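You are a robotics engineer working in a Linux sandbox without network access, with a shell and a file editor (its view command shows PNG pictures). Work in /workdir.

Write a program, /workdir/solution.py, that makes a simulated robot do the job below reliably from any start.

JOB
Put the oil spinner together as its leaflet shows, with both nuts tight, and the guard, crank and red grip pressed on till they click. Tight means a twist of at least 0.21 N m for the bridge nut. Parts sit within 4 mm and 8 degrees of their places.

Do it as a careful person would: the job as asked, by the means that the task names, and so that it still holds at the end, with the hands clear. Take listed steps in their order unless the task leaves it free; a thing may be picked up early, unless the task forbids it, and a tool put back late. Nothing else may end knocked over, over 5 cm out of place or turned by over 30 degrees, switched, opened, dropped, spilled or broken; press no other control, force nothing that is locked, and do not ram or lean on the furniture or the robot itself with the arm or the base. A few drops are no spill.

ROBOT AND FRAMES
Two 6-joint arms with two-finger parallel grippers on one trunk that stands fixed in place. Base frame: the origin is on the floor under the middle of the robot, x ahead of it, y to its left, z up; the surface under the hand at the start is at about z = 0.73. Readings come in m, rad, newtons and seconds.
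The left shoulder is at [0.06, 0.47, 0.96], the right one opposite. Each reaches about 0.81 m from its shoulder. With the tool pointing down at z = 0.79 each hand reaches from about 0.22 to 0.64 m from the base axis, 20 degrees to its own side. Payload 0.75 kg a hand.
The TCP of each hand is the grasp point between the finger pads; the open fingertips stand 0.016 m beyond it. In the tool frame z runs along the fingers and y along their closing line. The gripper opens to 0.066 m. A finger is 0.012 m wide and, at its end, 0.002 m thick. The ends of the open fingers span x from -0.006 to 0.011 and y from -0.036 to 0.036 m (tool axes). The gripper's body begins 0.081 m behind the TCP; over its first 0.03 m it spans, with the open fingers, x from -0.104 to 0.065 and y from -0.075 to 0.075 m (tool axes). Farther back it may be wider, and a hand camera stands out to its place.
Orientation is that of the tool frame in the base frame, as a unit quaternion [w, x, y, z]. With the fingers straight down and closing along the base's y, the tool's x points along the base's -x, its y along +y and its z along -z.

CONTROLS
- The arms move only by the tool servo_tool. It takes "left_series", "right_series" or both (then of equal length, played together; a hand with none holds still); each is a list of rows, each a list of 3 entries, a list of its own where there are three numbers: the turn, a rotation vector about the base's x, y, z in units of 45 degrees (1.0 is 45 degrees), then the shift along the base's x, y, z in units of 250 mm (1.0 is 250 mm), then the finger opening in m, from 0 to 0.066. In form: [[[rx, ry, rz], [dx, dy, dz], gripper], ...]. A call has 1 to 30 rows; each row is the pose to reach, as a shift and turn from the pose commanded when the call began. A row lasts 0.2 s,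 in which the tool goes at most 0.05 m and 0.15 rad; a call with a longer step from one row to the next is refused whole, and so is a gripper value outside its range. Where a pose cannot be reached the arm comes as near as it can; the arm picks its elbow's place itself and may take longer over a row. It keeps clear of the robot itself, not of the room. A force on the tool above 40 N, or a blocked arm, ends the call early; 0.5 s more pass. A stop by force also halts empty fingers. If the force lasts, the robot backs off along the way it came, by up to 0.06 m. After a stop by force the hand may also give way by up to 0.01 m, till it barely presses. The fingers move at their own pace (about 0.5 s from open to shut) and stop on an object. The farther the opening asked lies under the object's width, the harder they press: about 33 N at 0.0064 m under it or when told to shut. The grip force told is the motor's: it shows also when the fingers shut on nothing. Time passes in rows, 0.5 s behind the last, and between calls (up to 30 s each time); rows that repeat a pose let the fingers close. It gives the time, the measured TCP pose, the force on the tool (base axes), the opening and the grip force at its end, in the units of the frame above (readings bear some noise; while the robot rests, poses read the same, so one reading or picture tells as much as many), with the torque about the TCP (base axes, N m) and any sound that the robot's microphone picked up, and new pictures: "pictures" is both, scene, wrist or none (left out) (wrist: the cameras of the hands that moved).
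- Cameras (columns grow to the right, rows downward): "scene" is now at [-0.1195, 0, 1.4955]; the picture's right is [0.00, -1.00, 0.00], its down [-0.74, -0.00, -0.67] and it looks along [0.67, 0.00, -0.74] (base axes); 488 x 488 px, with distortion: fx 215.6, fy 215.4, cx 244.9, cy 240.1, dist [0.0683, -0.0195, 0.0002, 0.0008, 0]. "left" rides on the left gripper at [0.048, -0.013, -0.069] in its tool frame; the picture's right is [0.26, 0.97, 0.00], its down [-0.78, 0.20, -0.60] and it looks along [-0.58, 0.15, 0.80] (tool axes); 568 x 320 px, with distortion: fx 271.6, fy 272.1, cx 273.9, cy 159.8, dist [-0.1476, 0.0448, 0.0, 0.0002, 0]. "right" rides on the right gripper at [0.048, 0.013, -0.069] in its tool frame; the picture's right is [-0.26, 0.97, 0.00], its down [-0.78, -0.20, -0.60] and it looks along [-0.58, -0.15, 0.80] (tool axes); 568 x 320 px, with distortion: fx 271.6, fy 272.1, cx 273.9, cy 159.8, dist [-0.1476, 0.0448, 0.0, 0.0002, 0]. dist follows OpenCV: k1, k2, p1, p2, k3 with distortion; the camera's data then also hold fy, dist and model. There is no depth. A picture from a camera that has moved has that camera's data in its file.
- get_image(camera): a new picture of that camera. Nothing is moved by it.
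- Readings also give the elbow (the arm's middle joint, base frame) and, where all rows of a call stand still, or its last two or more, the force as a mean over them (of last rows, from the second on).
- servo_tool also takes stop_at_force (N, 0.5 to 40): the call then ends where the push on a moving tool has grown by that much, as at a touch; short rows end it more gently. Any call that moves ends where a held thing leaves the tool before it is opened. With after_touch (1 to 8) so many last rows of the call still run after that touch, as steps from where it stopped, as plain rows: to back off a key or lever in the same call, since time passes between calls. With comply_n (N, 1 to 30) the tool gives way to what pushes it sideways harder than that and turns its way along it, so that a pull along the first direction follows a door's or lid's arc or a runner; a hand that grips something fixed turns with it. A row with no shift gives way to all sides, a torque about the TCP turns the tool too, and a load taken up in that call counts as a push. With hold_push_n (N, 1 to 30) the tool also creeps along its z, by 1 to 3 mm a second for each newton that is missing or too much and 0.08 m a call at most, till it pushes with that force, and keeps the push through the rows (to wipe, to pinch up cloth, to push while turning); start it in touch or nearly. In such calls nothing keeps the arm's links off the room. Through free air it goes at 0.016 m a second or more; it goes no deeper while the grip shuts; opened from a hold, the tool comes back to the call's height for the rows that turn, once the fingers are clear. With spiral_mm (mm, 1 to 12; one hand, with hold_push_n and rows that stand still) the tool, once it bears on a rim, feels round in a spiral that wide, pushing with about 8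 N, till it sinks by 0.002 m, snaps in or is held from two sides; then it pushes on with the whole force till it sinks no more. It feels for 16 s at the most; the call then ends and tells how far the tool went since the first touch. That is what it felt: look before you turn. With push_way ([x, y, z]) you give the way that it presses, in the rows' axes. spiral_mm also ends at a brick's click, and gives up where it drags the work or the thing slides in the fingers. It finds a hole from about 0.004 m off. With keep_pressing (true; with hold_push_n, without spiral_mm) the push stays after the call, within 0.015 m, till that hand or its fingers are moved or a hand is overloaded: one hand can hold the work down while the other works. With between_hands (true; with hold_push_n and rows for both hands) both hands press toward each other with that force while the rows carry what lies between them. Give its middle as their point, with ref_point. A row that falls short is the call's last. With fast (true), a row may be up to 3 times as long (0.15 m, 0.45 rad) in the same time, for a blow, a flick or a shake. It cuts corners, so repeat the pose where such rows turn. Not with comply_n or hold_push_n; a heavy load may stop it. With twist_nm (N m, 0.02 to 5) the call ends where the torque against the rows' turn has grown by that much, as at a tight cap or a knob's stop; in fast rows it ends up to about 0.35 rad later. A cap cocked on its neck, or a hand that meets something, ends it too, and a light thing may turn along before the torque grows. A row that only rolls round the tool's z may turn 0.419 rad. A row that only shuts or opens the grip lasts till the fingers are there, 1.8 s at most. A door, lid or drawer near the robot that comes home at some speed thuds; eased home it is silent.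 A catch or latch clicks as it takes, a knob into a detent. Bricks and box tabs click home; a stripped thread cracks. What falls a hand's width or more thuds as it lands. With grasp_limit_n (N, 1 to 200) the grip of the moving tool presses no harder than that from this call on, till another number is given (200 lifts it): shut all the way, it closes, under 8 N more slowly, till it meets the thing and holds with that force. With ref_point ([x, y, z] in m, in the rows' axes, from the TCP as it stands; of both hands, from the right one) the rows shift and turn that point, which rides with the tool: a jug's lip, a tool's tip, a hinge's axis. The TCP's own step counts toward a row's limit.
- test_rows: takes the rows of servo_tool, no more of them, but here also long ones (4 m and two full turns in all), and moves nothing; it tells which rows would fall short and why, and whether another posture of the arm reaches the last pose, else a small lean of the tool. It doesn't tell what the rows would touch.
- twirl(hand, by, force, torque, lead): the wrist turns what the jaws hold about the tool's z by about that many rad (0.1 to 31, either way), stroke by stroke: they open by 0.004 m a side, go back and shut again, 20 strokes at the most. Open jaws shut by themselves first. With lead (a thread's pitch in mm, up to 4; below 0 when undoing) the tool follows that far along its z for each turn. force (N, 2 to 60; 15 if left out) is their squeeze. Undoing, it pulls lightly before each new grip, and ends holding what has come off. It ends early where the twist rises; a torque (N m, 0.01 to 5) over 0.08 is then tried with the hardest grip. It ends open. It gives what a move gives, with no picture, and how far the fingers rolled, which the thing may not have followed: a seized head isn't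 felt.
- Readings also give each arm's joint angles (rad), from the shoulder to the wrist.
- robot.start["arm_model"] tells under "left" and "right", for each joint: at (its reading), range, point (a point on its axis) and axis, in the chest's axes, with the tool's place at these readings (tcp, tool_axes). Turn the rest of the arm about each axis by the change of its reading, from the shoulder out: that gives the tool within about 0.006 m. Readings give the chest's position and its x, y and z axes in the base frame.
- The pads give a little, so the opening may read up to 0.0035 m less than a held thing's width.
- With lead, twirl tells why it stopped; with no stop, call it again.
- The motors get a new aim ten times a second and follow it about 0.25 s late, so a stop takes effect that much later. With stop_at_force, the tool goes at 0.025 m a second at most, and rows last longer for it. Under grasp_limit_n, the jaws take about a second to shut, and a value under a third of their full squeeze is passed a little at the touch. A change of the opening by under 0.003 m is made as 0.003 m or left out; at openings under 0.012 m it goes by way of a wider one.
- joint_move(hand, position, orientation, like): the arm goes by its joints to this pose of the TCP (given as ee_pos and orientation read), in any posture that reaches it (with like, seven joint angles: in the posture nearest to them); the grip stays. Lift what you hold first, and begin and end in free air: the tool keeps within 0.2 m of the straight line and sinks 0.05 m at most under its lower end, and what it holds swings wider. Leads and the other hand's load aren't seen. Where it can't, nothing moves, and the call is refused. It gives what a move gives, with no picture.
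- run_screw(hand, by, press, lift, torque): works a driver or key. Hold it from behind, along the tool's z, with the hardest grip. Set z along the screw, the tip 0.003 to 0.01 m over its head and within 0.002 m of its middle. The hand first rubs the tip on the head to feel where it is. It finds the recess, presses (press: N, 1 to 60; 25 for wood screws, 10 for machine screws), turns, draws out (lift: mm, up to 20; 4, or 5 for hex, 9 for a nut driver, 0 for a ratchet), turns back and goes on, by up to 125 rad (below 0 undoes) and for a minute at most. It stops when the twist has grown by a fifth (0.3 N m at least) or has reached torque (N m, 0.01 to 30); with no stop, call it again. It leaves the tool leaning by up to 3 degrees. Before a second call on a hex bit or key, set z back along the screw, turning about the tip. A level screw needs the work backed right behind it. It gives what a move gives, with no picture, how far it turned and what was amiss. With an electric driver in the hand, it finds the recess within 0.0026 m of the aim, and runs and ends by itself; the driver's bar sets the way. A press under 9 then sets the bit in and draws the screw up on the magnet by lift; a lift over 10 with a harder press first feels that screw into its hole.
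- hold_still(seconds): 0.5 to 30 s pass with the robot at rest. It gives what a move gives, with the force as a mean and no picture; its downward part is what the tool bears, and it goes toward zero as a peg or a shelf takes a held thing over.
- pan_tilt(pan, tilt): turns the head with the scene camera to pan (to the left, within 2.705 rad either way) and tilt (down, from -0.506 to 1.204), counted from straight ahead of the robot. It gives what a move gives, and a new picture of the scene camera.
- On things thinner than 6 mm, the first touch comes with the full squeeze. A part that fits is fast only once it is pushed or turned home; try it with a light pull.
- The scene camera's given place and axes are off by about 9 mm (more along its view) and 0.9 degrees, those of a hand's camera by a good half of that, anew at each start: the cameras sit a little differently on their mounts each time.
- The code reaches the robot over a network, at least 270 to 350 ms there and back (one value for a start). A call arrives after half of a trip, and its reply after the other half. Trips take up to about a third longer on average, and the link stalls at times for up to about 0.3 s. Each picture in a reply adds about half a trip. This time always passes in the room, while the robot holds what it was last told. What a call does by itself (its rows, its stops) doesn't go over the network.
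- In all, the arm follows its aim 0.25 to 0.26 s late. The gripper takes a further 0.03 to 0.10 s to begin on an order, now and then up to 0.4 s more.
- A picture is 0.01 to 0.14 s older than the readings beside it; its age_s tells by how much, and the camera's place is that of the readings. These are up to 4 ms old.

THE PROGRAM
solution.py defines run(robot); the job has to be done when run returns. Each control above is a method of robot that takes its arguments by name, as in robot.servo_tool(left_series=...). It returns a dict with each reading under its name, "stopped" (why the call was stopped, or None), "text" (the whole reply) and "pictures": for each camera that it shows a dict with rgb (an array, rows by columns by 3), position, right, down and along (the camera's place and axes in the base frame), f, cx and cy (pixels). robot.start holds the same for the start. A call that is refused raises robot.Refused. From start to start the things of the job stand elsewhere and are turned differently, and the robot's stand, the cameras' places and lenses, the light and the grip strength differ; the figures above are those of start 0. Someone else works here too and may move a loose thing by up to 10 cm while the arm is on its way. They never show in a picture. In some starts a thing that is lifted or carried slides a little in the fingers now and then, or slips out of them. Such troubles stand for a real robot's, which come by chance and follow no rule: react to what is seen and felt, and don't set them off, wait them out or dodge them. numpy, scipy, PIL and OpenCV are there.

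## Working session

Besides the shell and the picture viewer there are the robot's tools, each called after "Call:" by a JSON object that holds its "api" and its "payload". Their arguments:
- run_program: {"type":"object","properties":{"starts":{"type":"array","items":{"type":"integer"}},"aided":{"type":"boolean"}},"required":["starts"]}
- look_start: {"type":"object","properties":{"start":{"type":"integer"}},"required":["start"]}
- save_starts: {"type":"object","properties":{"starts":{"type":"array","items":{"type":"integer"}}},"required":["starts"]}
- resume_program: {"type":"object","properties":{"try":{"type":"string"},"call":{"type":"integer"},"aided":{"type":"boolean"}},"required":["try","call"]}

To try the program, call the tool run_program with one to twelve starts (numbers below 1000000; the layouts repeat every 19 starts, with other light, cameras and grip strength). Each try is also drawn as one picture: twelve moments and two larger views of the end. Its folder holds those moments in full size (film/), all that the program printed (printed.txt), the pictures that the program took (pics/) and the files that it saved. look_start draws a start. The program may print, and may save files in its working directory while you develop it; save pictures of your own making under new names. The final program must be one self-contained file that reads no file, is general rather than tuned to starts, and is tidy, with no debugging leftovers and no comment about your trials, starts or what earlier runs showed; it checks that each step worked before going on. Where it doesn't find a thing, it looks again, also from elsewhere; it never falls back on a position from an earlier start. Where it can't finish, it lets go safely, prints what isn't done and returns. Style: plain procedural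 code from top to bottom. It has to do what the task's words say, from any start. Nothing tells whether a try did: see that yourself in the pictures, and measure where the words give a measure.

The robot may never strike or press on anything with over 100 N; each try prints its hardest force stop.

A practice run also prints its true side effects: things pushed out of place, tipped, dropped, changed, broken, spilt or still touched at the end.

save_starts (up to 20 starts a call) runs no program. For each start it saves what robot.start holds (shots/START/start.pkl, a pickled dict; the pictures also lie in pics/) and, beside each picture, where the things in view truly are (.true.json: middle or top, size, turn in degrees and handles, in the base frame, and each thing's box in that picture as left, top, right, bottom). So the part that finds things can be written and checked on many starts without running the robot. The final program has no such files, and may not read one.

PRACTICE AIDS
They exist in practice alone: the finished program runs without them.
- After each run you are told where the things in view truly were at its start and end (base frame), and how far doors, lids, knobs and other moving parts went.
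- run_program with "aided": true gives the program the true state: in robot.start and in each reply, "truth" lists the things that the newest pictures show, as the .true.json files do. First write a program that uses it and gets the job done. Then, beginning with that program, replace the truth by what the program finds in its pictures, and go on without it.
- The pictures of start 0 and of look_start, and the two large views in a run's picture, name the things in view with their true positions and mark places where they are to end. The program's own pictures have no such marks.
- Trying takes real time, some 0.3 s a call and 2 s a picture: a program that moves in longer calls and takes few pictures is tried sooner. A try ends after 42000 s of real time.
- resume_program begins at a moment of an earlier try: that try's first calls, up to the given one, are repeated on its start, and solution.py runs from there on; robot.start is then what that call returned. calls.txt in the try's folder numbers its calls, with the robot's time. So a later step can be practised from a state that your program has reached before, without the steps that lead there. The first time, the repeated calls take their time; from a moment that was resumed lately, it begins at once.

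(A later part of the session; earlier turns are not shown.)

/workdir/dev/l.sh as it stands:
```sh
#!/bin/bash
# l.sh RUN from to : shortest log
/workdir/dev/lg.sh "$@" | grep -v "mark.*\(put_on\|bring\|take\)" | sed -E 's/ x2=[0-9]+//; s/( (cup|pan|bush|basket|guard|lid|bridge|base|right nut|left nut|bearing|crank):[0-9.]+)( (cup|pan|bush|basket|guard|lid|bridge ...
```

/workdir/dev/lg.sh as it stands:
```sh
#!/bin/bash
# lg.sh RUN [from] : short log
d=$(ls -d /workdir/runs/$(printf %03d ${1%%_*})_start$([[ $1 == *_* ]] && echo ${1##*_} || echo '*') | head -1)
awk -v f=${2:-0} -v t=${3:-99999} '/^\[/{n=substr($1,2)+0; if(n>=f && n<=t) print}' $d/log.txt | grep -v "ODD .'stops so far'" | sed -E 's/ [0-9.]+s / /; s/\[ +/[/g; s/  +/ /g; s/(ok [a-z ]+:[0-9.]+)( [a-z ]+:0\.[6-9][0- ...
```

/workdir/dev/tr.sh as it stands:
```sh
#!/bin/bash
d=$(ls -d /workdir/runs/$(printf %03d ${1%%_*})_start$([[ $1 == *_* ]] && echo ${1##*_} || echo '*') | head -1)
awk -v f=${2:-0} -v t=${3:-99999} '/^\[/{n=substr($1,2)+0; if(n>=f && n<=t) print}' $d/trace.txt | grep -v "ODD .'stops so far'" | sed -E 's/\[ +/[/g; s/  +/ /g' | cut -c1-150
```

```bash
cd /workdir && for s in 58 64; do dev/tr.sh 30_$s | grep -E "TWIST|screw_down|ODD" | sed -E 's/ T \[[^]]*\] roll -?[0-9]+//' | awk '/screw_down/{print; c=0; next} {a[NR]=$0; print}' | cut -c1-100 | (if [ $s = 58 ]; then sed -n '18,44p'; else tail -22 | head -14; fi); echo; done; grep -h "MOVED base" runs/030_start{58,63}/log.txt | cut -c1-90 | head -8; dev/tr.sh 30_75 | grep TWIST | tail -12 | sed -E 's/ T \[[^]]*\] roll -?[0-9]+//'
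```

```text
[628] TWIST 0.11 open 29.1 nut [0.483, -0.018, 0.912] 50.0 base[459, 70, 827]T0
[631] TWIST 0.09 open 28.5 nut [0.483, -0.018, 0.911] -45.0 base[459, 70, 827]T0
[633] TWIST 0.15 open 27.9 nut [0.483, -0.018, 0.911] -145.0 base[459, 70, 827]T0
[635] TWIST 0.12 open 28.8 nut [0.483, -0.018, 0.911] 116.0 base[459, 70, 827]T0
[638] TWIST 0.10 open 29.1 nut [0.483, -0.018, 0.91] 18.0 base[459, 70, 827]T0
[640] TWIST 0.11 open 28.2 nut [0.484, -0.018, 0.91] -79.0 base[459, 70, 827]T0
[642] TWIST 0.11 open 28.2 nut [0.484, -0.018, 0.91] -178.0 base[459, 70, 827]T0
[645] TWIST 0.34 open 29.1 nut [0.484, -0.018, 0.909] 120.0 base[459, 70, 827]T0
[648] TWIST 0.15 open 28.5 nut [0.484, -0.018, 0.909] 120.0 base[459, 70, 827]T0
[649] TWIST 0.20 open 28.2 nut [0.484, -0.018, 0.909] 120.0 base[459, 70, 827]T0
[650] TWIST 0.33 open 28.2 nut [0.484, -0.018, 0.909] 120.0 base[459, 70, 827]T0
[651] TWIST 0.45 open 28.2 nut [0.484, -0.018, 0.909] 119.0 base[459, 70, 827]T0
[742] >> screw_down left nut
[743] TWIST 0.05 open 29.1 nut [0.483, 0.158, 0.916] -162.0 base[459, 70, 827]T0
[748] TWIST 0.01 open 28.8 nut [0.483, 0.158, 0.915] -85.0 base[459, 70, 827]T0
[753] TWIST 0.05 open 27.9 nut [0.483, 0.158, 0.915] -4.0 base[459, 70, 827]T0
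[757] TWIST 0.06 open 27.9 nut [0.483, 0.158, 0.914] 71.0 base[459, 70, 827]T0
[762] TWIST 0.02 open 27.9 nut [0.483, 0.158, 0.913] 144.0 base[459, 70, 827]T0
[766] TWIST 0.06 open 27.9 nut [0.483, 0.158, 0.912] -144.0 base[459, 70, 827]T0
[770] TWIST 0.03 open 27.9 nut [0.483, 0.158, 0.911] -73.0 base[459, 70, 827]T0
[775] TWIST 0.03 open 27.9 nut [0.483, 0.158, 0.91] 0.0 base[459, 70, 827]T0
[778] ODD {'stopped': 'stopped in row 18 (left hand): the held thing left the tool; the commanded po
[801] >> screw_down left nut
[802] TWIST 0.20 open 26.7 nut [0.47, 0.171, 0.909] -25.0 base[456, 81, 827]T0
[807] ODD {'stopped': 'stopped in row 18 (left hand): the held thing left the tool; the commanded po
[829] >> screw_down left nut
[830] TWIST 0.25 open 29.1 nut [0.458, 0.18, 0.909] -21.0 base[452, 89, 827]T0

[953] TWIST 0.12 open 28.6 nut [0.582, 0.208, 0.91] -130.0 base[558, 120, 827]T0
[955] TWIST 0.20 open 29.1 nut [0.582, 0.208, 0.909] 170.0 base[558, 120, 827]T0
[957] ODD {'stopped': 'stopped in row 19 (left hand): the held thing left the tool; the commanded po
[979] >> screw_down left nut
[980] TWIST 0.32 open 28.3 nut [0.572, 0.218, 0.909] 173.0 base[555, 128, 827]T0
[983] ODD {'stopped': 'stopped in row 22 (left hand): the held thing left the tool; the commanded po
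[1005] >> screw_down left nut
[1006] TWIST 0.30 open 29.1 nut [0.564, 0.227, 0.909] 176.0 base[554, 136, 827]T0
[1011] ODD {'stopped': 'stopped in row 19 (left hand): the held thing left the tool; the commanded p
[1033] >> screw_down left nut
[1034] TWIST 0.22 open 29.1 nut [0.549, 0.235, 0.909] 179.0 base[548, 143, 827]T0
[1039] TWIST 0.23 open 29.1 nut [0.549, 0.235, 0.909] 178.0 base[548, 143, 827]T0
[1043] TWIST 0.27 open 29.1 nut [0.549, 0.235, 0.909] 176.0 base[548, 143, 827]T0
[1047] TWIST 0.32 open 29.1 nut [0.549, 0.235, 0.909] 173.0 base[548, 143, 827]T0

[778] MOVED base [0.459, 0.07, 0.827] [0.456, 0.079, 0.827] tilt 0
[807] MOVED base [0.456, 0.081, 0.827] [0.452, 0.089, 0.827] tilt 0
[835] MOVED base [0.452, 0.089, 0.827] [0.451, 0.098, 0.827] tilt 0
[862] MOVED base [0.451, 0.098, 0.827] [0.449, 0.109, 0.827] tilt 0
[889] MOVED base [0.449, 0.109, 0.827] [0.448, 0.121, 0.827] tilt 0
[912] MOVED base [0.448, 0.121, 0.827] [0.451, 0.129, 0.827] tilt 0
[913] MOVED base [0.451, 0.129, 0.827] [0.454, 0.16, 0.827] tilt 0
[465] MOVED base [0.509, 0.07, 0.827] [0.528, 0.058, 0.827] tilt 0
[958] TWIST 0.17 open 29.2 nut [0.583, 0.056, 0.912] -104.0 base[560, -33, 827]T0
[961] TWIST 0.16 open 28.0 nut [0.583, 0.056, 0.912] 167.0 base[560, -33, 827]T0
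[963] TWIST 0.17 open 29.2 nut [0.583, 0.056, 0.912] 76.0 base[560, -33, 827]T0
[965] TWIST 0.21 open 28.0 nut [0.582, 0.056, 0.911] -13.0 base[560, -33, 827]T0
[968] TWIST 0.17 open 29.2 nut [0.582, 0.056, 0.911] -103.0 base[560, -33, 827]T0
[970] TWIST 0.17 open 28.0 nut [0.583, 0.056, 0.911] 169.0 base[560, -33, 827]T0
[972] TWIST 0.19 open 29.2 nut [0.583, 0.056, 0.91] 78.0 base[560, -33, 827]T0
[975] TWIST 0.19 open 28.0 nut [0.583, 0.056, 0.91] -11.0 base[560, -33, 827]T0
[977] TWIST 0.23 open 29.2 nut [0.582, 0.056, 0.91] -100.0 base[560, -33, 827]T0
[979] TWIST 0.18 open 28.0 nut [0.582, 0.056, 0.909] 170.0 base[560, -33, 827]T0
[982] TWIST 0.46 open 29.2 nut [0.582, 0.056, 0.909] 149.0 base[560, -32, 827]T0
[985] TWIST 0.52 open 28.1 nut [0.582, 0.056, 0.909] 149.0 base[560, -32, 827]T0
```

```bash
cd /workdir && dev/l.sh 30_63 425 480 | grep -v "MOVED \(cup\|pan\|bush\|basket\)" | cut -c1-135; dev/tr.sh 30_63 458 466;  echo; grep -n "held up" runs/030_start63/log.txt | head -1; n=$(grep "held up" runs/030_start63/log.txt | head -1 | sed -E 's/^\[([0-9]+).*/\1/'); dev/l.sh 30_63 $((n-14)) $((n+12)) | cut -c1-135; dev/tr.sh 30_63 $((n-6)) $n
```

```text
[425] mark36 >> slide_on guard
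[430] obs121 lr ok guard:0.72 guard@left [536.8 72.9 898.7] tilt 0.4 | err [2.8 2.9 -0.3] T0 Y38
[438] obs122 lr ok guard:0.68 guard@left [535.7 74. 885.1] tilt 0.3 | err [2.7 2. 0.1] T0 Y38
[446] obs123 lr ok guard:0.73 guard@left [536.1 72.4 847.4] tilt 0.4 | err [3.1 3.4 -0.6] T0 Y38
[454] obs124 lr ok guard:0.74 guard@left [535.9 73.2 836.4] tilt 0.7 | err [2.9 3.2 -0.6] T0 Y38
[455] mark37 >> let_go guard
[462] obs125 lr ok guard:0.76 guard@base [536.1 73. 835.8] tilt 0.3 | err [3.1 3. -0.2] T0 Y37
[462] mark38 >> press_guard 
[465] MOVED guard [0.533, 0.07, 0.836] [0.553, 0.062, 0.836] tilt 0
[465] MOVED base [0.509, 0.07, 0.827] [0.528, 0.058, 0.827] tilt 0
[467] obs126 lr ok guard:0.44 guard@base [536.4 72.8 835.9] tilt 0.3 | err [-16.6 10.8 -0.1] T0 Y49
[473] MOVED base [0.528, 0.058, 0.827] [0.532, 0.057, 0.827] tilt 0
[473] ODD {'stopped': 'stopped in row 15 (right hand): the force on the tool passed its limit at 40 N (the readings are from after the 
[473] PRINT guard: the right arm stopped short: stopped in row 15 (right hand): the force on the tool passed its limit at 40 N (the rea
[473] mark39 >> recover guard
[458] l glide want [-1.2 -0.5 13.9] miss [-0.0 1.5 -2.6] 0.3d z=133.4 F [0.7 0.5 -4.0] 
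[459] l glide want [-1.2 -2.0 16.5] miss [0.1 -0.8 -2.3] 0.2d z=147.6 F [0.4 -0.5 -4.7] 
[460] l glide want [-1.4 0.3 16.1] miss [0.5 0.8 -1.5] 0.4d z=162.3 F [0.8 -0.2 -4.4] 
[462] >> press_guard 

68:[111] PRINT grip: the right hand is held up; looking again
[97] obs62 r ok grip:0.76 grip@table [648.7 -255.3 741. ] tilt 87.2 | err [3.7 2.7 -0. ] T85 Y75
[101] obs63 r ok grip:0.81 grip@table [648.7 -255.2 740.9] tilt 86.9 | err [3.7 2.8 -0.1] T85 Y75
[111] PRINT grip: the right hand is held up; looking again
[111] mark2 >> recover grip
[119] obs64 spot grip 0.48[640. -258.] 0.23[632. -282.]
[123] obs65 recognise 0.74 grip@table [647.5 -254.9 741.5] tilt 90.2 | err [3.5 2.1 0.5] T86 Y71
[123] obs66 r ok grip:0.81 grip@table [647.1 -254.7 741.7] tilt 89.3 | err [3.1 2.3 0.7] T86 Y71
[123] obs67 r ok grip:0.81 grip@table [647.5 -254.8 741.4] tilt 90.2 | err [3.5 2.2 0.4] T86 Y71
[123] PLAN grip right spot | s 1.0 az 71 slant 50 at [652.9 -239.2 741.4] | s 0.3 az -60 slant 40 at [450.0 -80.0 738.0] 2.6s
[105] r settle want [-2.2 2.1 -3.8] miss [2.4 -2.1 3.5] 0.9d z=6.9 F [-3.3 -1.1 11.9] 
[106] r settle want [-2.4 2.1 -3.5] miss [2.7 -2.1 3.3] 1.2d z=6.7 F [4.1 -2.5 12.6] 
[107] r settle want [-2.7 2.1 -3.3] miss [2.7 -2.1 3.3] 1.2d z=6.7 F [-2.6 -2.9 13.8] 
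[108] r settle want [-2.7 2.1 -3.3] miss [2.7 -2.1 3.3] 1.2d z=6.7 F [-2.7 -2.9 13.8] 
[109] r settle want [-2.7 2.1 -3.3] miss [2.6 -1.9 3.4] 0.8d z=6.8 F [-3.5 -3.0 14.8] 
[110] r settle want [-2.6 1.9 -3.4] miss [2.7 -1.8 3.4] 0.6d z=6.8 F [0.5 -1.8 14.1] 
[111] >> recover grip
```

```bash
cd /workdir && ls && wc -l src/*.py
```

```text
dev
pics
runs
shots
solution.py
src
start0
tmp
   89 src/a_math.py
  156 src/b_solids.py
  104 src/c_kit.py
  189 src/d_vision.py
  241 src/e_state.py
  323 src/f_plan.py
  157 src/g_motion.py
  201 src/h_find.py
  412 src/i_skills.py
   31 src/j_run.py
 1903 total
```

```bash
cd /workdir && cat src/i_skills.py | head -480
```

```text
# ---------------------------------------------------------------- handling the parts

SLIDE = ((4, 0, 4), (1, 12, 1))     # mm and degrees by which a part may slide in the fingers
SHOVE = ((12, 12, 0), (0, 0, 8))    # the same for a thing that is pushed on the table
PITCH = 1.25                        # mm that a nut sinks in one turn
TIGHT = 0.21                        # N m
CLEAR_OF_ROBOT = 0.257              # x from which on the hand can close along x


def still_held(name):
    hand = THINGS[name]['on']
    return hand in HANDS and abs(ARMS[hand]['opening'] - ARMS[hand]['width'] + 1 * MM) < 4.5 * MM


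def height_of(name):
    """In mm over the foot of the spindle."""
    return KIT[name]['seat'][2] + (pose_of(name) - seat_of(name))[2, 3] / MM


def threaded_on(name, highest):
    """Whether a part stands upright over its place, no higher than so many mm."""
    off = inverse(seat_of(name, height_of(name))) @ pose_of(name)
    return (np.hypot(*off[:2, 3]) < 3.5 * MM and off[2, 2] > np.cos((13 if 'top' in KIT[name] else 7) * DEG)
            and KIT[name]['seat'][2] - 3.5 < height_of(name) < highest)


def in_seat(name):
    """Whether a part sits in its place, or on the way there if it has yet to be fastened."""
    seat = KIT[name]['seat'][2]
    return threaded_on(name, 3 + (seat if name in ROOM['fast'] else KIT[name].get('loose', seat)))


def reach_for(stand):
    """Brings the open fingers round a part, looking at it on the way."""
    name, hand, place = stand['name'], stand['hand'], middle_of(stand['name'])
    hold = inverse(pose_of(name)) @ stand['tool']

    def check(view, jump=None):
        seen = observe([view], [name], 0.5, jump)
        expect(seen and np.linalg.norm(middle_of(name) - place) < 9 * MM, f'the {name} is not where it was')

    make_room(hand)
    heading = bearing_of((stand['tool'] @ ARMS[hand]['mount'])[:3, 2])
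    doubt(name, (2, 2, 0), (0, 0, 2))
    check(look_at(hand, place, 0.14 + SIZES[name], 55, heading), SHOVE)
    travel(hand, joints_for(hand, backed_off(pose_of(name) @ hold)), stand['opening'])
    ARMS[hand]['at work'] = stand
    check(hand_view(hand), SHOVE)
    settle(hand, backed_off(pose_of(name) @ hold), 3 * MM)
    glide(hand, raised(pose_of(name) @ hold, 4 * MM), 14 * MM)
    check(hand_view(hand))
    settle(hand, pose_of(name) @ hold)
    return hold


def take(stand):
    name, hand = stand['name'], stand['hand']
    hold = reach_for(stand)
    held = inverse(tool_pose(hand)) @ pose_of(name)
    set_grip(hand, 0, grasp_limit_n=200)
    ARMS[hand]['width'] = stand['width']
    believe(name, hand, frame((0, -carry(held @ hold, PAD)[1], 0)) @ held, (1, 0.5, 1), (1.5, 4, 1.5))
    expect(lift(name), f'the {name} sticks')
    expect(seen_in_hand(name), f'the {name} did not come along')


def draw_up(name, height):
    """Straightens the held part and draws it up its guide, with no more than a light pull; tells whether it came."""
    hand, pose = THINGS[name]['on'], pose_of(name)
    goal = nudged(tool_pose(hand), UP * (height - height_of(name)) * MM, turn_onto(pose[:3, 2], UP), pose[:3, 3])
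    return feed(hand, goal, THINGS[name]['pose'][:3, 3], 1 * MM, 6, -1) < 3 * MM


def lift(name):
    off = inverse(seat_of(name)) @ pose_of(name)
    if np.hypot(*off[:2, 3]) < 12 * MM and off[2, 2] > np.cos(20 * DEG):
        return draw_up(name, KIT[name]['gates'][0] + 15)
    glide(THINGS[name]['on'], raised(tool_pose(THINGS[name]['on']), 30 * MM))
    return True


def seen_in_hand(name):
    doubt(name, (0.5, 0, 0.5), (0.3, 1.5, 0.3))
    return still_held(name) and observe([hand_view(THINGS[name]['on'])], [name], 0.42, SLIDE)


def tool_for(stand, target):
    """The tool pose next to the planned one that gives the held part a pose, or one that looks the same."""
    held, turns = THINGS[stand['name']]['pose'], KIT[stand['name']]['turns']
    part = stand['tool'] @ held
    part = nudged(part, target[:3, 3] - part[:3, 3], turn_onto(part[:3, 2], target[:3, 2]))
    if turns:
        part = part @ about_z(wrapped(turns * bearing_of(part[:3, :3].T @ target[:3, 0])) / turns)
    return part @ inverse(held)


def free_hands():
    """Opens the hands that are at work, no wider than there is room for, and backs them off."""
    for hand, arm in ARMS.items():
        if arm['at work']:
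            ease(hand)
            set_grip(hand, arm['at work']['opening'])
            arm['at work'] = None
            glide(hand, backed_off(tool_pose(hand)))


def let_go(stand):
    """Leaves the held part on the base or the table."""
    name = stand['name']
    if stand['seat']:
        believe(name, 'base', inverse(pose_of('base')) @ pose_of(name), 1.2, 1.5)
    else:
        lay_down(name, pose_of(name))
    free_hands()


def put_down(stand):
    """Carries the held part to a free spot and lowers it till it touches."""
    name, hand = stand['name'], stand['hand']
    make_room(hand)
    travel(hand, joints_for(hand, tool_for(stand, raised(stand['pose'], 20 * MM))))
    if seen_in_hand(name):
        glide(hand, tool_for(stand, raised(stand['pose'], 8 * MM)))
    feed(hand, tool_for(stand, raised(stand['pose'], -1.5 * MM)), slack=3 * MM, most=0)
    let_go(stand)
    expect(observe([hand_view(hand)], [name]), f'the {name} did not stay where it was put')


def draw_bridge_clear():
    """Beside the robot's edge the open hand has no room, so the shut fingertips draw the bridge away by its hole."""
    hand = nearer_hand(middle_of('bridge'))

    def in_hole(height):
        return frame(pose_of('bridge')[:3, 3] + UP * height * MM, UP * np.pi) @ about_y(168 * DEG) @ frame(-FINGERTIP)

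    make_room(hand)
    travel(hand, joints_for(hand, in_hole(45)), WIDE)
    expect(observe([hand_view(hand)], ['bridge'], 0.6, SHOVE), 'the bridge is not where it was')
    set_grip(hand, 0)
    glide(hand, in_hole(18))
    settle(hand, in_hole(16), 1 * MM)
    feed(hand, in_hole(6), most=0)
    shift = frame((CLEAR_OF_ROBOT + 14 * MM - middle_of('bridge')[0], 0, 0))
    glide(hand, shift @ in_hole(6), 7 * MM)
    lay_down('bridge', shift @ pose_of('bridge'), 4)
    glide(hand, in_hole(45))
    set_grip(hand, WIDE)
    expect(observe([hand_view(hand)], ['bridge'], 0.6, SHOVE), 'the bridge did not come along')


def watch(name, turns=(0,)):
    """Both cameras tell how a part stands to what is built so far, and by which of some turns (degrees) it is off."""
    names = [name, 'base'] + [each for each in things_on('base') if each != name]
    jump = SLIDE if THINGS[name]['on'] in HANDS else (3, 4)
    views = [hand_view(hand) for hand in HANDS if not parked(hand)]
    for guide in KIT[name].get('guides', ()):
        doubt(guide, (0.2, 0.2, 0), (0.3, 0.3, 1.5))
    expect(observe(views, names, 0.42, jump), f'the {name} is not to be seen at the base')
    if len(turns) > 1:
        pose, merits = THINGS[name]['pose'], []
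        doubt(name, 0, 0, pose[:3, 2] * 2)
        for turn in turns:
            THINGS[name]['pose'] = pose @ about_z(turn * DEG)
            merits.append(weigh(views, names)['edges'] - 0.0006 * abs(turn))
        THINGS[name]['pose'] = pose @ about_z(turns[np.argmax(merits)] * DEG)
        observe(views, names, 0.42)


def lend_an_eye(stand, target, distance, slope, heading=None):
    """Brings the free hand's camera to bear on a place, out of the way of the hand at work."""
    hand = stand['hand']
    ARMS[hand]['claims'] = [pose_at(hand, joints) for joints in stand['postures']]
    viewpoint = plan_viewpoint(OTHER[hand], target, distance, slope * DEG, heading)
    ARMS[hand]['claims'] = []
    travel(OTHER[hand], viewpoint, WIDE)


def bring_over(stand):
    """Carries the held part over its seat, where the other hand's camera sees it from the side."""
    name, hand = stand['name'], stand['hand']
    gate = KIT[name]['gates'][0]
    make_room(hand)
    travel(hand, joints_for(hand, tool_for(stand, seat_of(name, gate + 14))))
    lend_an_eye(stand, seat_of(name, gate)[:3, 3], 0.15 + 0.7 * SIZES[name], 22)
    doubt(name, (1, 0, 1), (0.5, 3, 0.5))
    doubt('base', (1, 1, 0), (0, 0, 0.5))
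    watch(name)
    glide(hand, tool_for(stand, seat_of(name, gate + 6)))


def pass_gate(stand, gate):
    """Lowers the held part through a gate. Where it catches, it is lifted and tried a little aside, or turned."""
    name, hand = stand['name'], stand['hand']
    first = gate == KIT[name]['gates'][0]
    keyed = KIT[name]['turns'] > 0 and not first
    held_by_hub = KIT[name]['turns'] == 1 and gate == KIT[name]['gates'][-1]
    for x, y in ((0, 0), (0, 0), (1, 0), (-1, 0), (0, 1), (0, -1)):
        foot = THINGS[name]['pose'][:3, 3]
        settle(hand, tool_for(stand, seat_of(name, gate + 5)), 1.4 * MM, foot, first)
        doubt(name, (0.3, 0, 0.3), (0.3, 1, 0.3))
        watch(name, range(-15, 16, 3) if held_by_hub else (0,))
        aside = about_z((x + 2 * y) * 1.6 * DEG) if keyed else frame((1.5 * x * MM, 1.5 * y * MM, 0))
        settle(hand, tool_for(stand, seat_of(name, gate + 3) @ aside), 0.6 * MM, foot, first)
        slack = (0.3 + 1.5 * abs(x + y)) * MM
        feed(hand, tool_for(stand, seat_of(name, gate - 5) @ aside), foot, slack, 6 if first else 3)
        doubt(name, (0.5, 0, 0.5), (0.5, 1.5, 0.5))
        watch(name)
        if threaded_on(name, gate - 2.5 - keyed * np.hypot(*pose_of(name)[:2, 2]) * SIZES[name] / MM / 2):
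            return
        if name in ROOM['fast'] or not draw_up(name, gate + 5):
            break
    raise RuntimeError(f'the {name} does not go on')


def slide_on(stand):
    name, hand = stand['name'], stand['hand']
    gates = KIT[name]['gates']
    for gate, end in zip(gates, [gate + 5 for gate in gates[1:]] + [KIT[name]['seat'][2] - 0.5]):
        if name == 'pan' and gate == gates[-1]:
            lend_an_eye(stand, carry(pose_of(name), (-80 * MM, 0, 0)), 0.18, 40, 0)
        pass_gate(stand, gate)
        feed(hand, tool_for(stand, seat_of(name, end)), THINGS[name]['pose'][:3, 3], 0.8 * MM)


def press_home(name, hands, point):
    """Pushes down with one hand or two, harder step by step, till the part clicks."""
    starts = {hand: tool_pose(hand) for hand in hands}
    for push in range(6, 36, 4):
        for hand in hands:
            if name not in ROOM['fast'] and ARMS[hand]['force'][2] < 30:
                sunk = miss(hand, starts[hand], point)[0][2]
                steer(hand, raised(starts[hand], sunk - 1.2 * MM), push / len(hands), point)


def press_top(name):
    """Pushes a part down to its seat with the fingertips on its top, where they cannot slip as a grip would."""
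    top, opening = np.array(KIT[name]['top']) * MM
    options = [((lean / 40) ** 2, frame(UP * top, UP * heading * DEG) @ about_y((180 - lean) * DEG) @ frame(-FINGER_CORNER))
               for lean in range(10, 61, 5) for heading in range(0, 360, 15)]
    plans = {hand: plan_touch(name, hand, options, opening) for hand in HANDS}
    hand = min(HANDS, key=lambda each: plans[each][0])
    expect(plans[hand][0] < np.inf, f'no hand has room to press the {name}')

    def over(pose, height):
        return frame(carry(pose, UP * top) + UP * (height * MM - top), seat_of(name)[:3, :3]) @ plans[hand][1]

    make_room(hand)
    travel(hand, joints_for(hand, over(pose_of(name), 25)), WIDE)
    watch(name)
    ARMS[hand]['at work'] = {'opening': opening}
    set_grip(hand, opening)
    glide(hand, over(pose_of(name), 8), 10 * MM)
    settle(hand, over(pose_of(name), 5), 0.8 * MM, FINGER_CORNER)
    feed(hand, over(pose_of(name), -1), FINGER_CORNER, 0, 3)
    feed(hand, over(seat_of(name), -2), FINGER_CORNER, 0.5 * MM, 6 if name in CLICKING else 24)
    if name in CLICKING:
        press_home(name, [hand], FINGER_CORNER)
    free_hands()


def rim_pose(hand):
    """The tool pose, in the frame of the guard's seat, that lays the shut fingers' edges on its rim beside a post."""
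    side = np.sign(SHOULDER[hand][1])
    options = [((azimuth - 90) / 10 + (60 - lean) / 10 + abs(swing) / 60,
                about_z(side * azimuth * DEG) @ frame((66.4 * MM, 0, 66 * MM), UP * (180 + swing) * DEG)
                @ about_y((180 - lean) * DEG) @ frame(-FINGER_EDGE))
               for azimuth in range(90, 123, 4) for lean in range(30, 66, 5) for swing in range(-50, 51, 10)]
    cost, tool = plan_touch('guard', hand, options, 0)
    expect(cost < np.inf, f'the {hand} hand has no room to press the guard')
    return tool


def press_guard():
    """Clicks the guard onto the pan with both hands, since a push on one side only tips it."""
    tools = {hand: rim_pose(hand) for hand in HANDS}
    for hand in HANDS:
        travel(hand, joints_for(hand, raised(seat_of('guard') @ tools[hand], 15 * MM)), 0)
        ARMS[hand]['at work'] = {'opening': 0}
    watch('guard')
    for hand in HANDS:
        settle(hand, raised(seat_of('guard') @ tools[hand], 6 * MM), 1.2 * MM)
        feed(hand, raised(seat_of('guard') @ tools[hand], -3 * MM), FINGER_EDGE, 1 * MM, 0)
    press_home('guard', HANDS, FINGER_EDGE)
    for hand in HANDS:
        steer(hand, tool_pose(hand), 5, FINGER_EDGE)
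    for hand in HANDS:
        ease(hand)
    free_hands()


def twist_on(hand):
    return ARMS[hand]['torque'][2]


def screw_down(stand):
    """Turns a nut down stroke by stroke. The grip is so light that it slips on the tight nut and spares the thread."""
    name, hand, seat = stand['name'], stand['hand'], KIT[stand['name']]['seat'][2]
    swing, idling, squeeze, turned, stiff = plan_swing(stand), [], 19, 0, False
    for stroke in range(70):
        poses = list(seat_of(name, max(height_of(name), seat)) @ swing)
        first = np.argmin(np.linalg.norm(poses[:-1] - tool_pose(hand), axis=(1, 2))) + 1
        if stiff:
            set_grip(hand, 0, grasp_limit_n=squeeze)
            for angle in range(5, 46, 4):
                follow(hand, [nudged(poses[0], turn=-UP * angle * DEG, pivot=seat_of(name)[:3, 3])], 1)
                if twist_on(hand) - np.median(idling) > 1.5 * TIGHT:
                    return
            squeeze, first = squeeze + 5, 7
        follow(hand, poses[first:], 2, opening=0, grasp_limit_n=squeeze)
        idling.append(twist_on(hand))
        turns = len(poses[first:]) * 7.5 / 360
        turned += turns
        THINGS[name]['pose'] = raised(THINGS[name]['pose'], -np.clip(height_of(name) - seat, 0, PITCH * turns) * MM)
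        follow(hand, poses[-2::-1], opening=stand['opening'])
        if stroke % 3 == 0:
            doubt(name, (0.2, 0.2, 1), 0.3)
            doubt('base', (1, 1, 0), (0, 0, 0.5))
            expect(observe([hand_view(hand)], [name, 'base', 'bridge', 'lid']), f'the {name} has left its stud')
        settle(hand, seat_of(name, max(height_of(name), seat)) @ swing[0], 1.8 * MM)
        stiff = height_of(name) < seat + 2.5 and (idling[-1] - np.median(idling) > TIGHT / 2 or turned > 7)
        expect(squeeze < 45 and (turned < 9 or stiff), f'the {name} does not come tight')
    raise RuntimeError(f'the {name} is not down yet')


def put_on(stand):
    bring_over(stand)
    slide_on(stand)
    if stand['name'] in ('crank', 'grip'):
        press_home(stand['name'], [stand['hand']], PAD)
    let_go(stand)
    watch(stand['name'])


def fasten(name):
    """Screws down or presses home a part that sits loose in its place."""
    if name in NUTS:
        stand = plan_hold(name)
        reach_for(stand)
        screw_down(stand)
        ROOM['fast'].add(name)
        free_hands()
    elif name == 'guard':
        press_guard()
    else:
        press_top(name)
    if name == 'bearing':
        expect(inspect(name), 'the bearing is not to be seen at the base')
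        if threaded_on(name, KIT[name]['seat'][2] + 1.8):
            ROOM['fast'].add(name)
    else:
        watch(name)


def inspect(name):
    """Looks from both sides at a part that should be on the base, in its place or on the way; tells whether it is."""
    built = [each for each in things_on('base') if each != name]
    views = [look_at(hand, carry(seat_of(name), MIDDLES[name]), 0.2 + SIZES[name], 40) for hand in HANDS]
    doubt('base', (2, 2, 0), (0, 0, 1))
    observe(views, ['base'] + built, 0.45, SHOVE)
    best = (-np.inf, None)
    heights = np.linspace(KIT[name]['seat'][2], KIT[name]['gates'][-1] - 4, 4)
    for pose in [pose_of(name)] + [seat_of(name, height) for height in heights]:
        believe(name, 'base', inverse(pose_of('base')) @ pose, 3, 4)
        trial = weigh(views, [name])
        if merit(trial) > best[0]:
            best = (merit(trial), varied(name, trial['change']))
    believe(name, 'base', best[1], 1, 1.5)
    return observe(views, [name, 'base'] + built, 0.58)


def recover(name):
    """After a mishap, gets the hands clear of a part and finds it again."""
    if name in THINGS and still_held(name) and not (name in ROOM['fast'] or in_seat(name)) and lift(name):
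        hand = THINGS[name]['on']
        put_down(plan_set_down(name, hand, ARMS[hand]['at work']['row']))
    pose = pose_of(name) if name in THINGS else None
    THINGS.pop(name, None)
    free_hands()
    if pose is not None and np.hypot(*(pose - seat_of(name))[:2, 3]) < 40 * MM:
        believe(name, 'base', inverse(pose_of('base')) @ pose, 1, 1)
        if inspect(name) or name in ROOM['fast']:
            return
    search(name, None if pose is None else carry(pose, MIDDLES[name]))


def install(name, to_seat=True):
    """Works on a part till it is seen in its place and is fast there (or, if not to_seat, stands upright)."""
    ROOM['part'], mishap = name if to_seat else None, None
    for _ in range(14):
        try:
            if mishap:
                recover(name)
                mishap = None
            elif name in ROOM['fast'] or (not to_seat and pose_of(name)[2, 2] > 0.99):
                return
            elif name == 'bridge' and middle_of(name)[0] < CLEAR_OF_ROBOT:
                draw_bridge_clear()
            elif not in_seat(name):
                start, goal = plan_move(name, to_seat)
                take(start)
                ARMS[goal['hand']]['at work'] = goal
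                (put_on if goal['seat'] else put_down)(goal)
            elif name in FASTENED:
                fasten(name)
            else:
                return
        except (RuntimeError, ROOM['robot'].Refused) as error:
            mishap = str(error)
            print(f'{name}: {mishap}; looking again')
    raise RuntimeError(mishap or f'the {name} does not go home')
```

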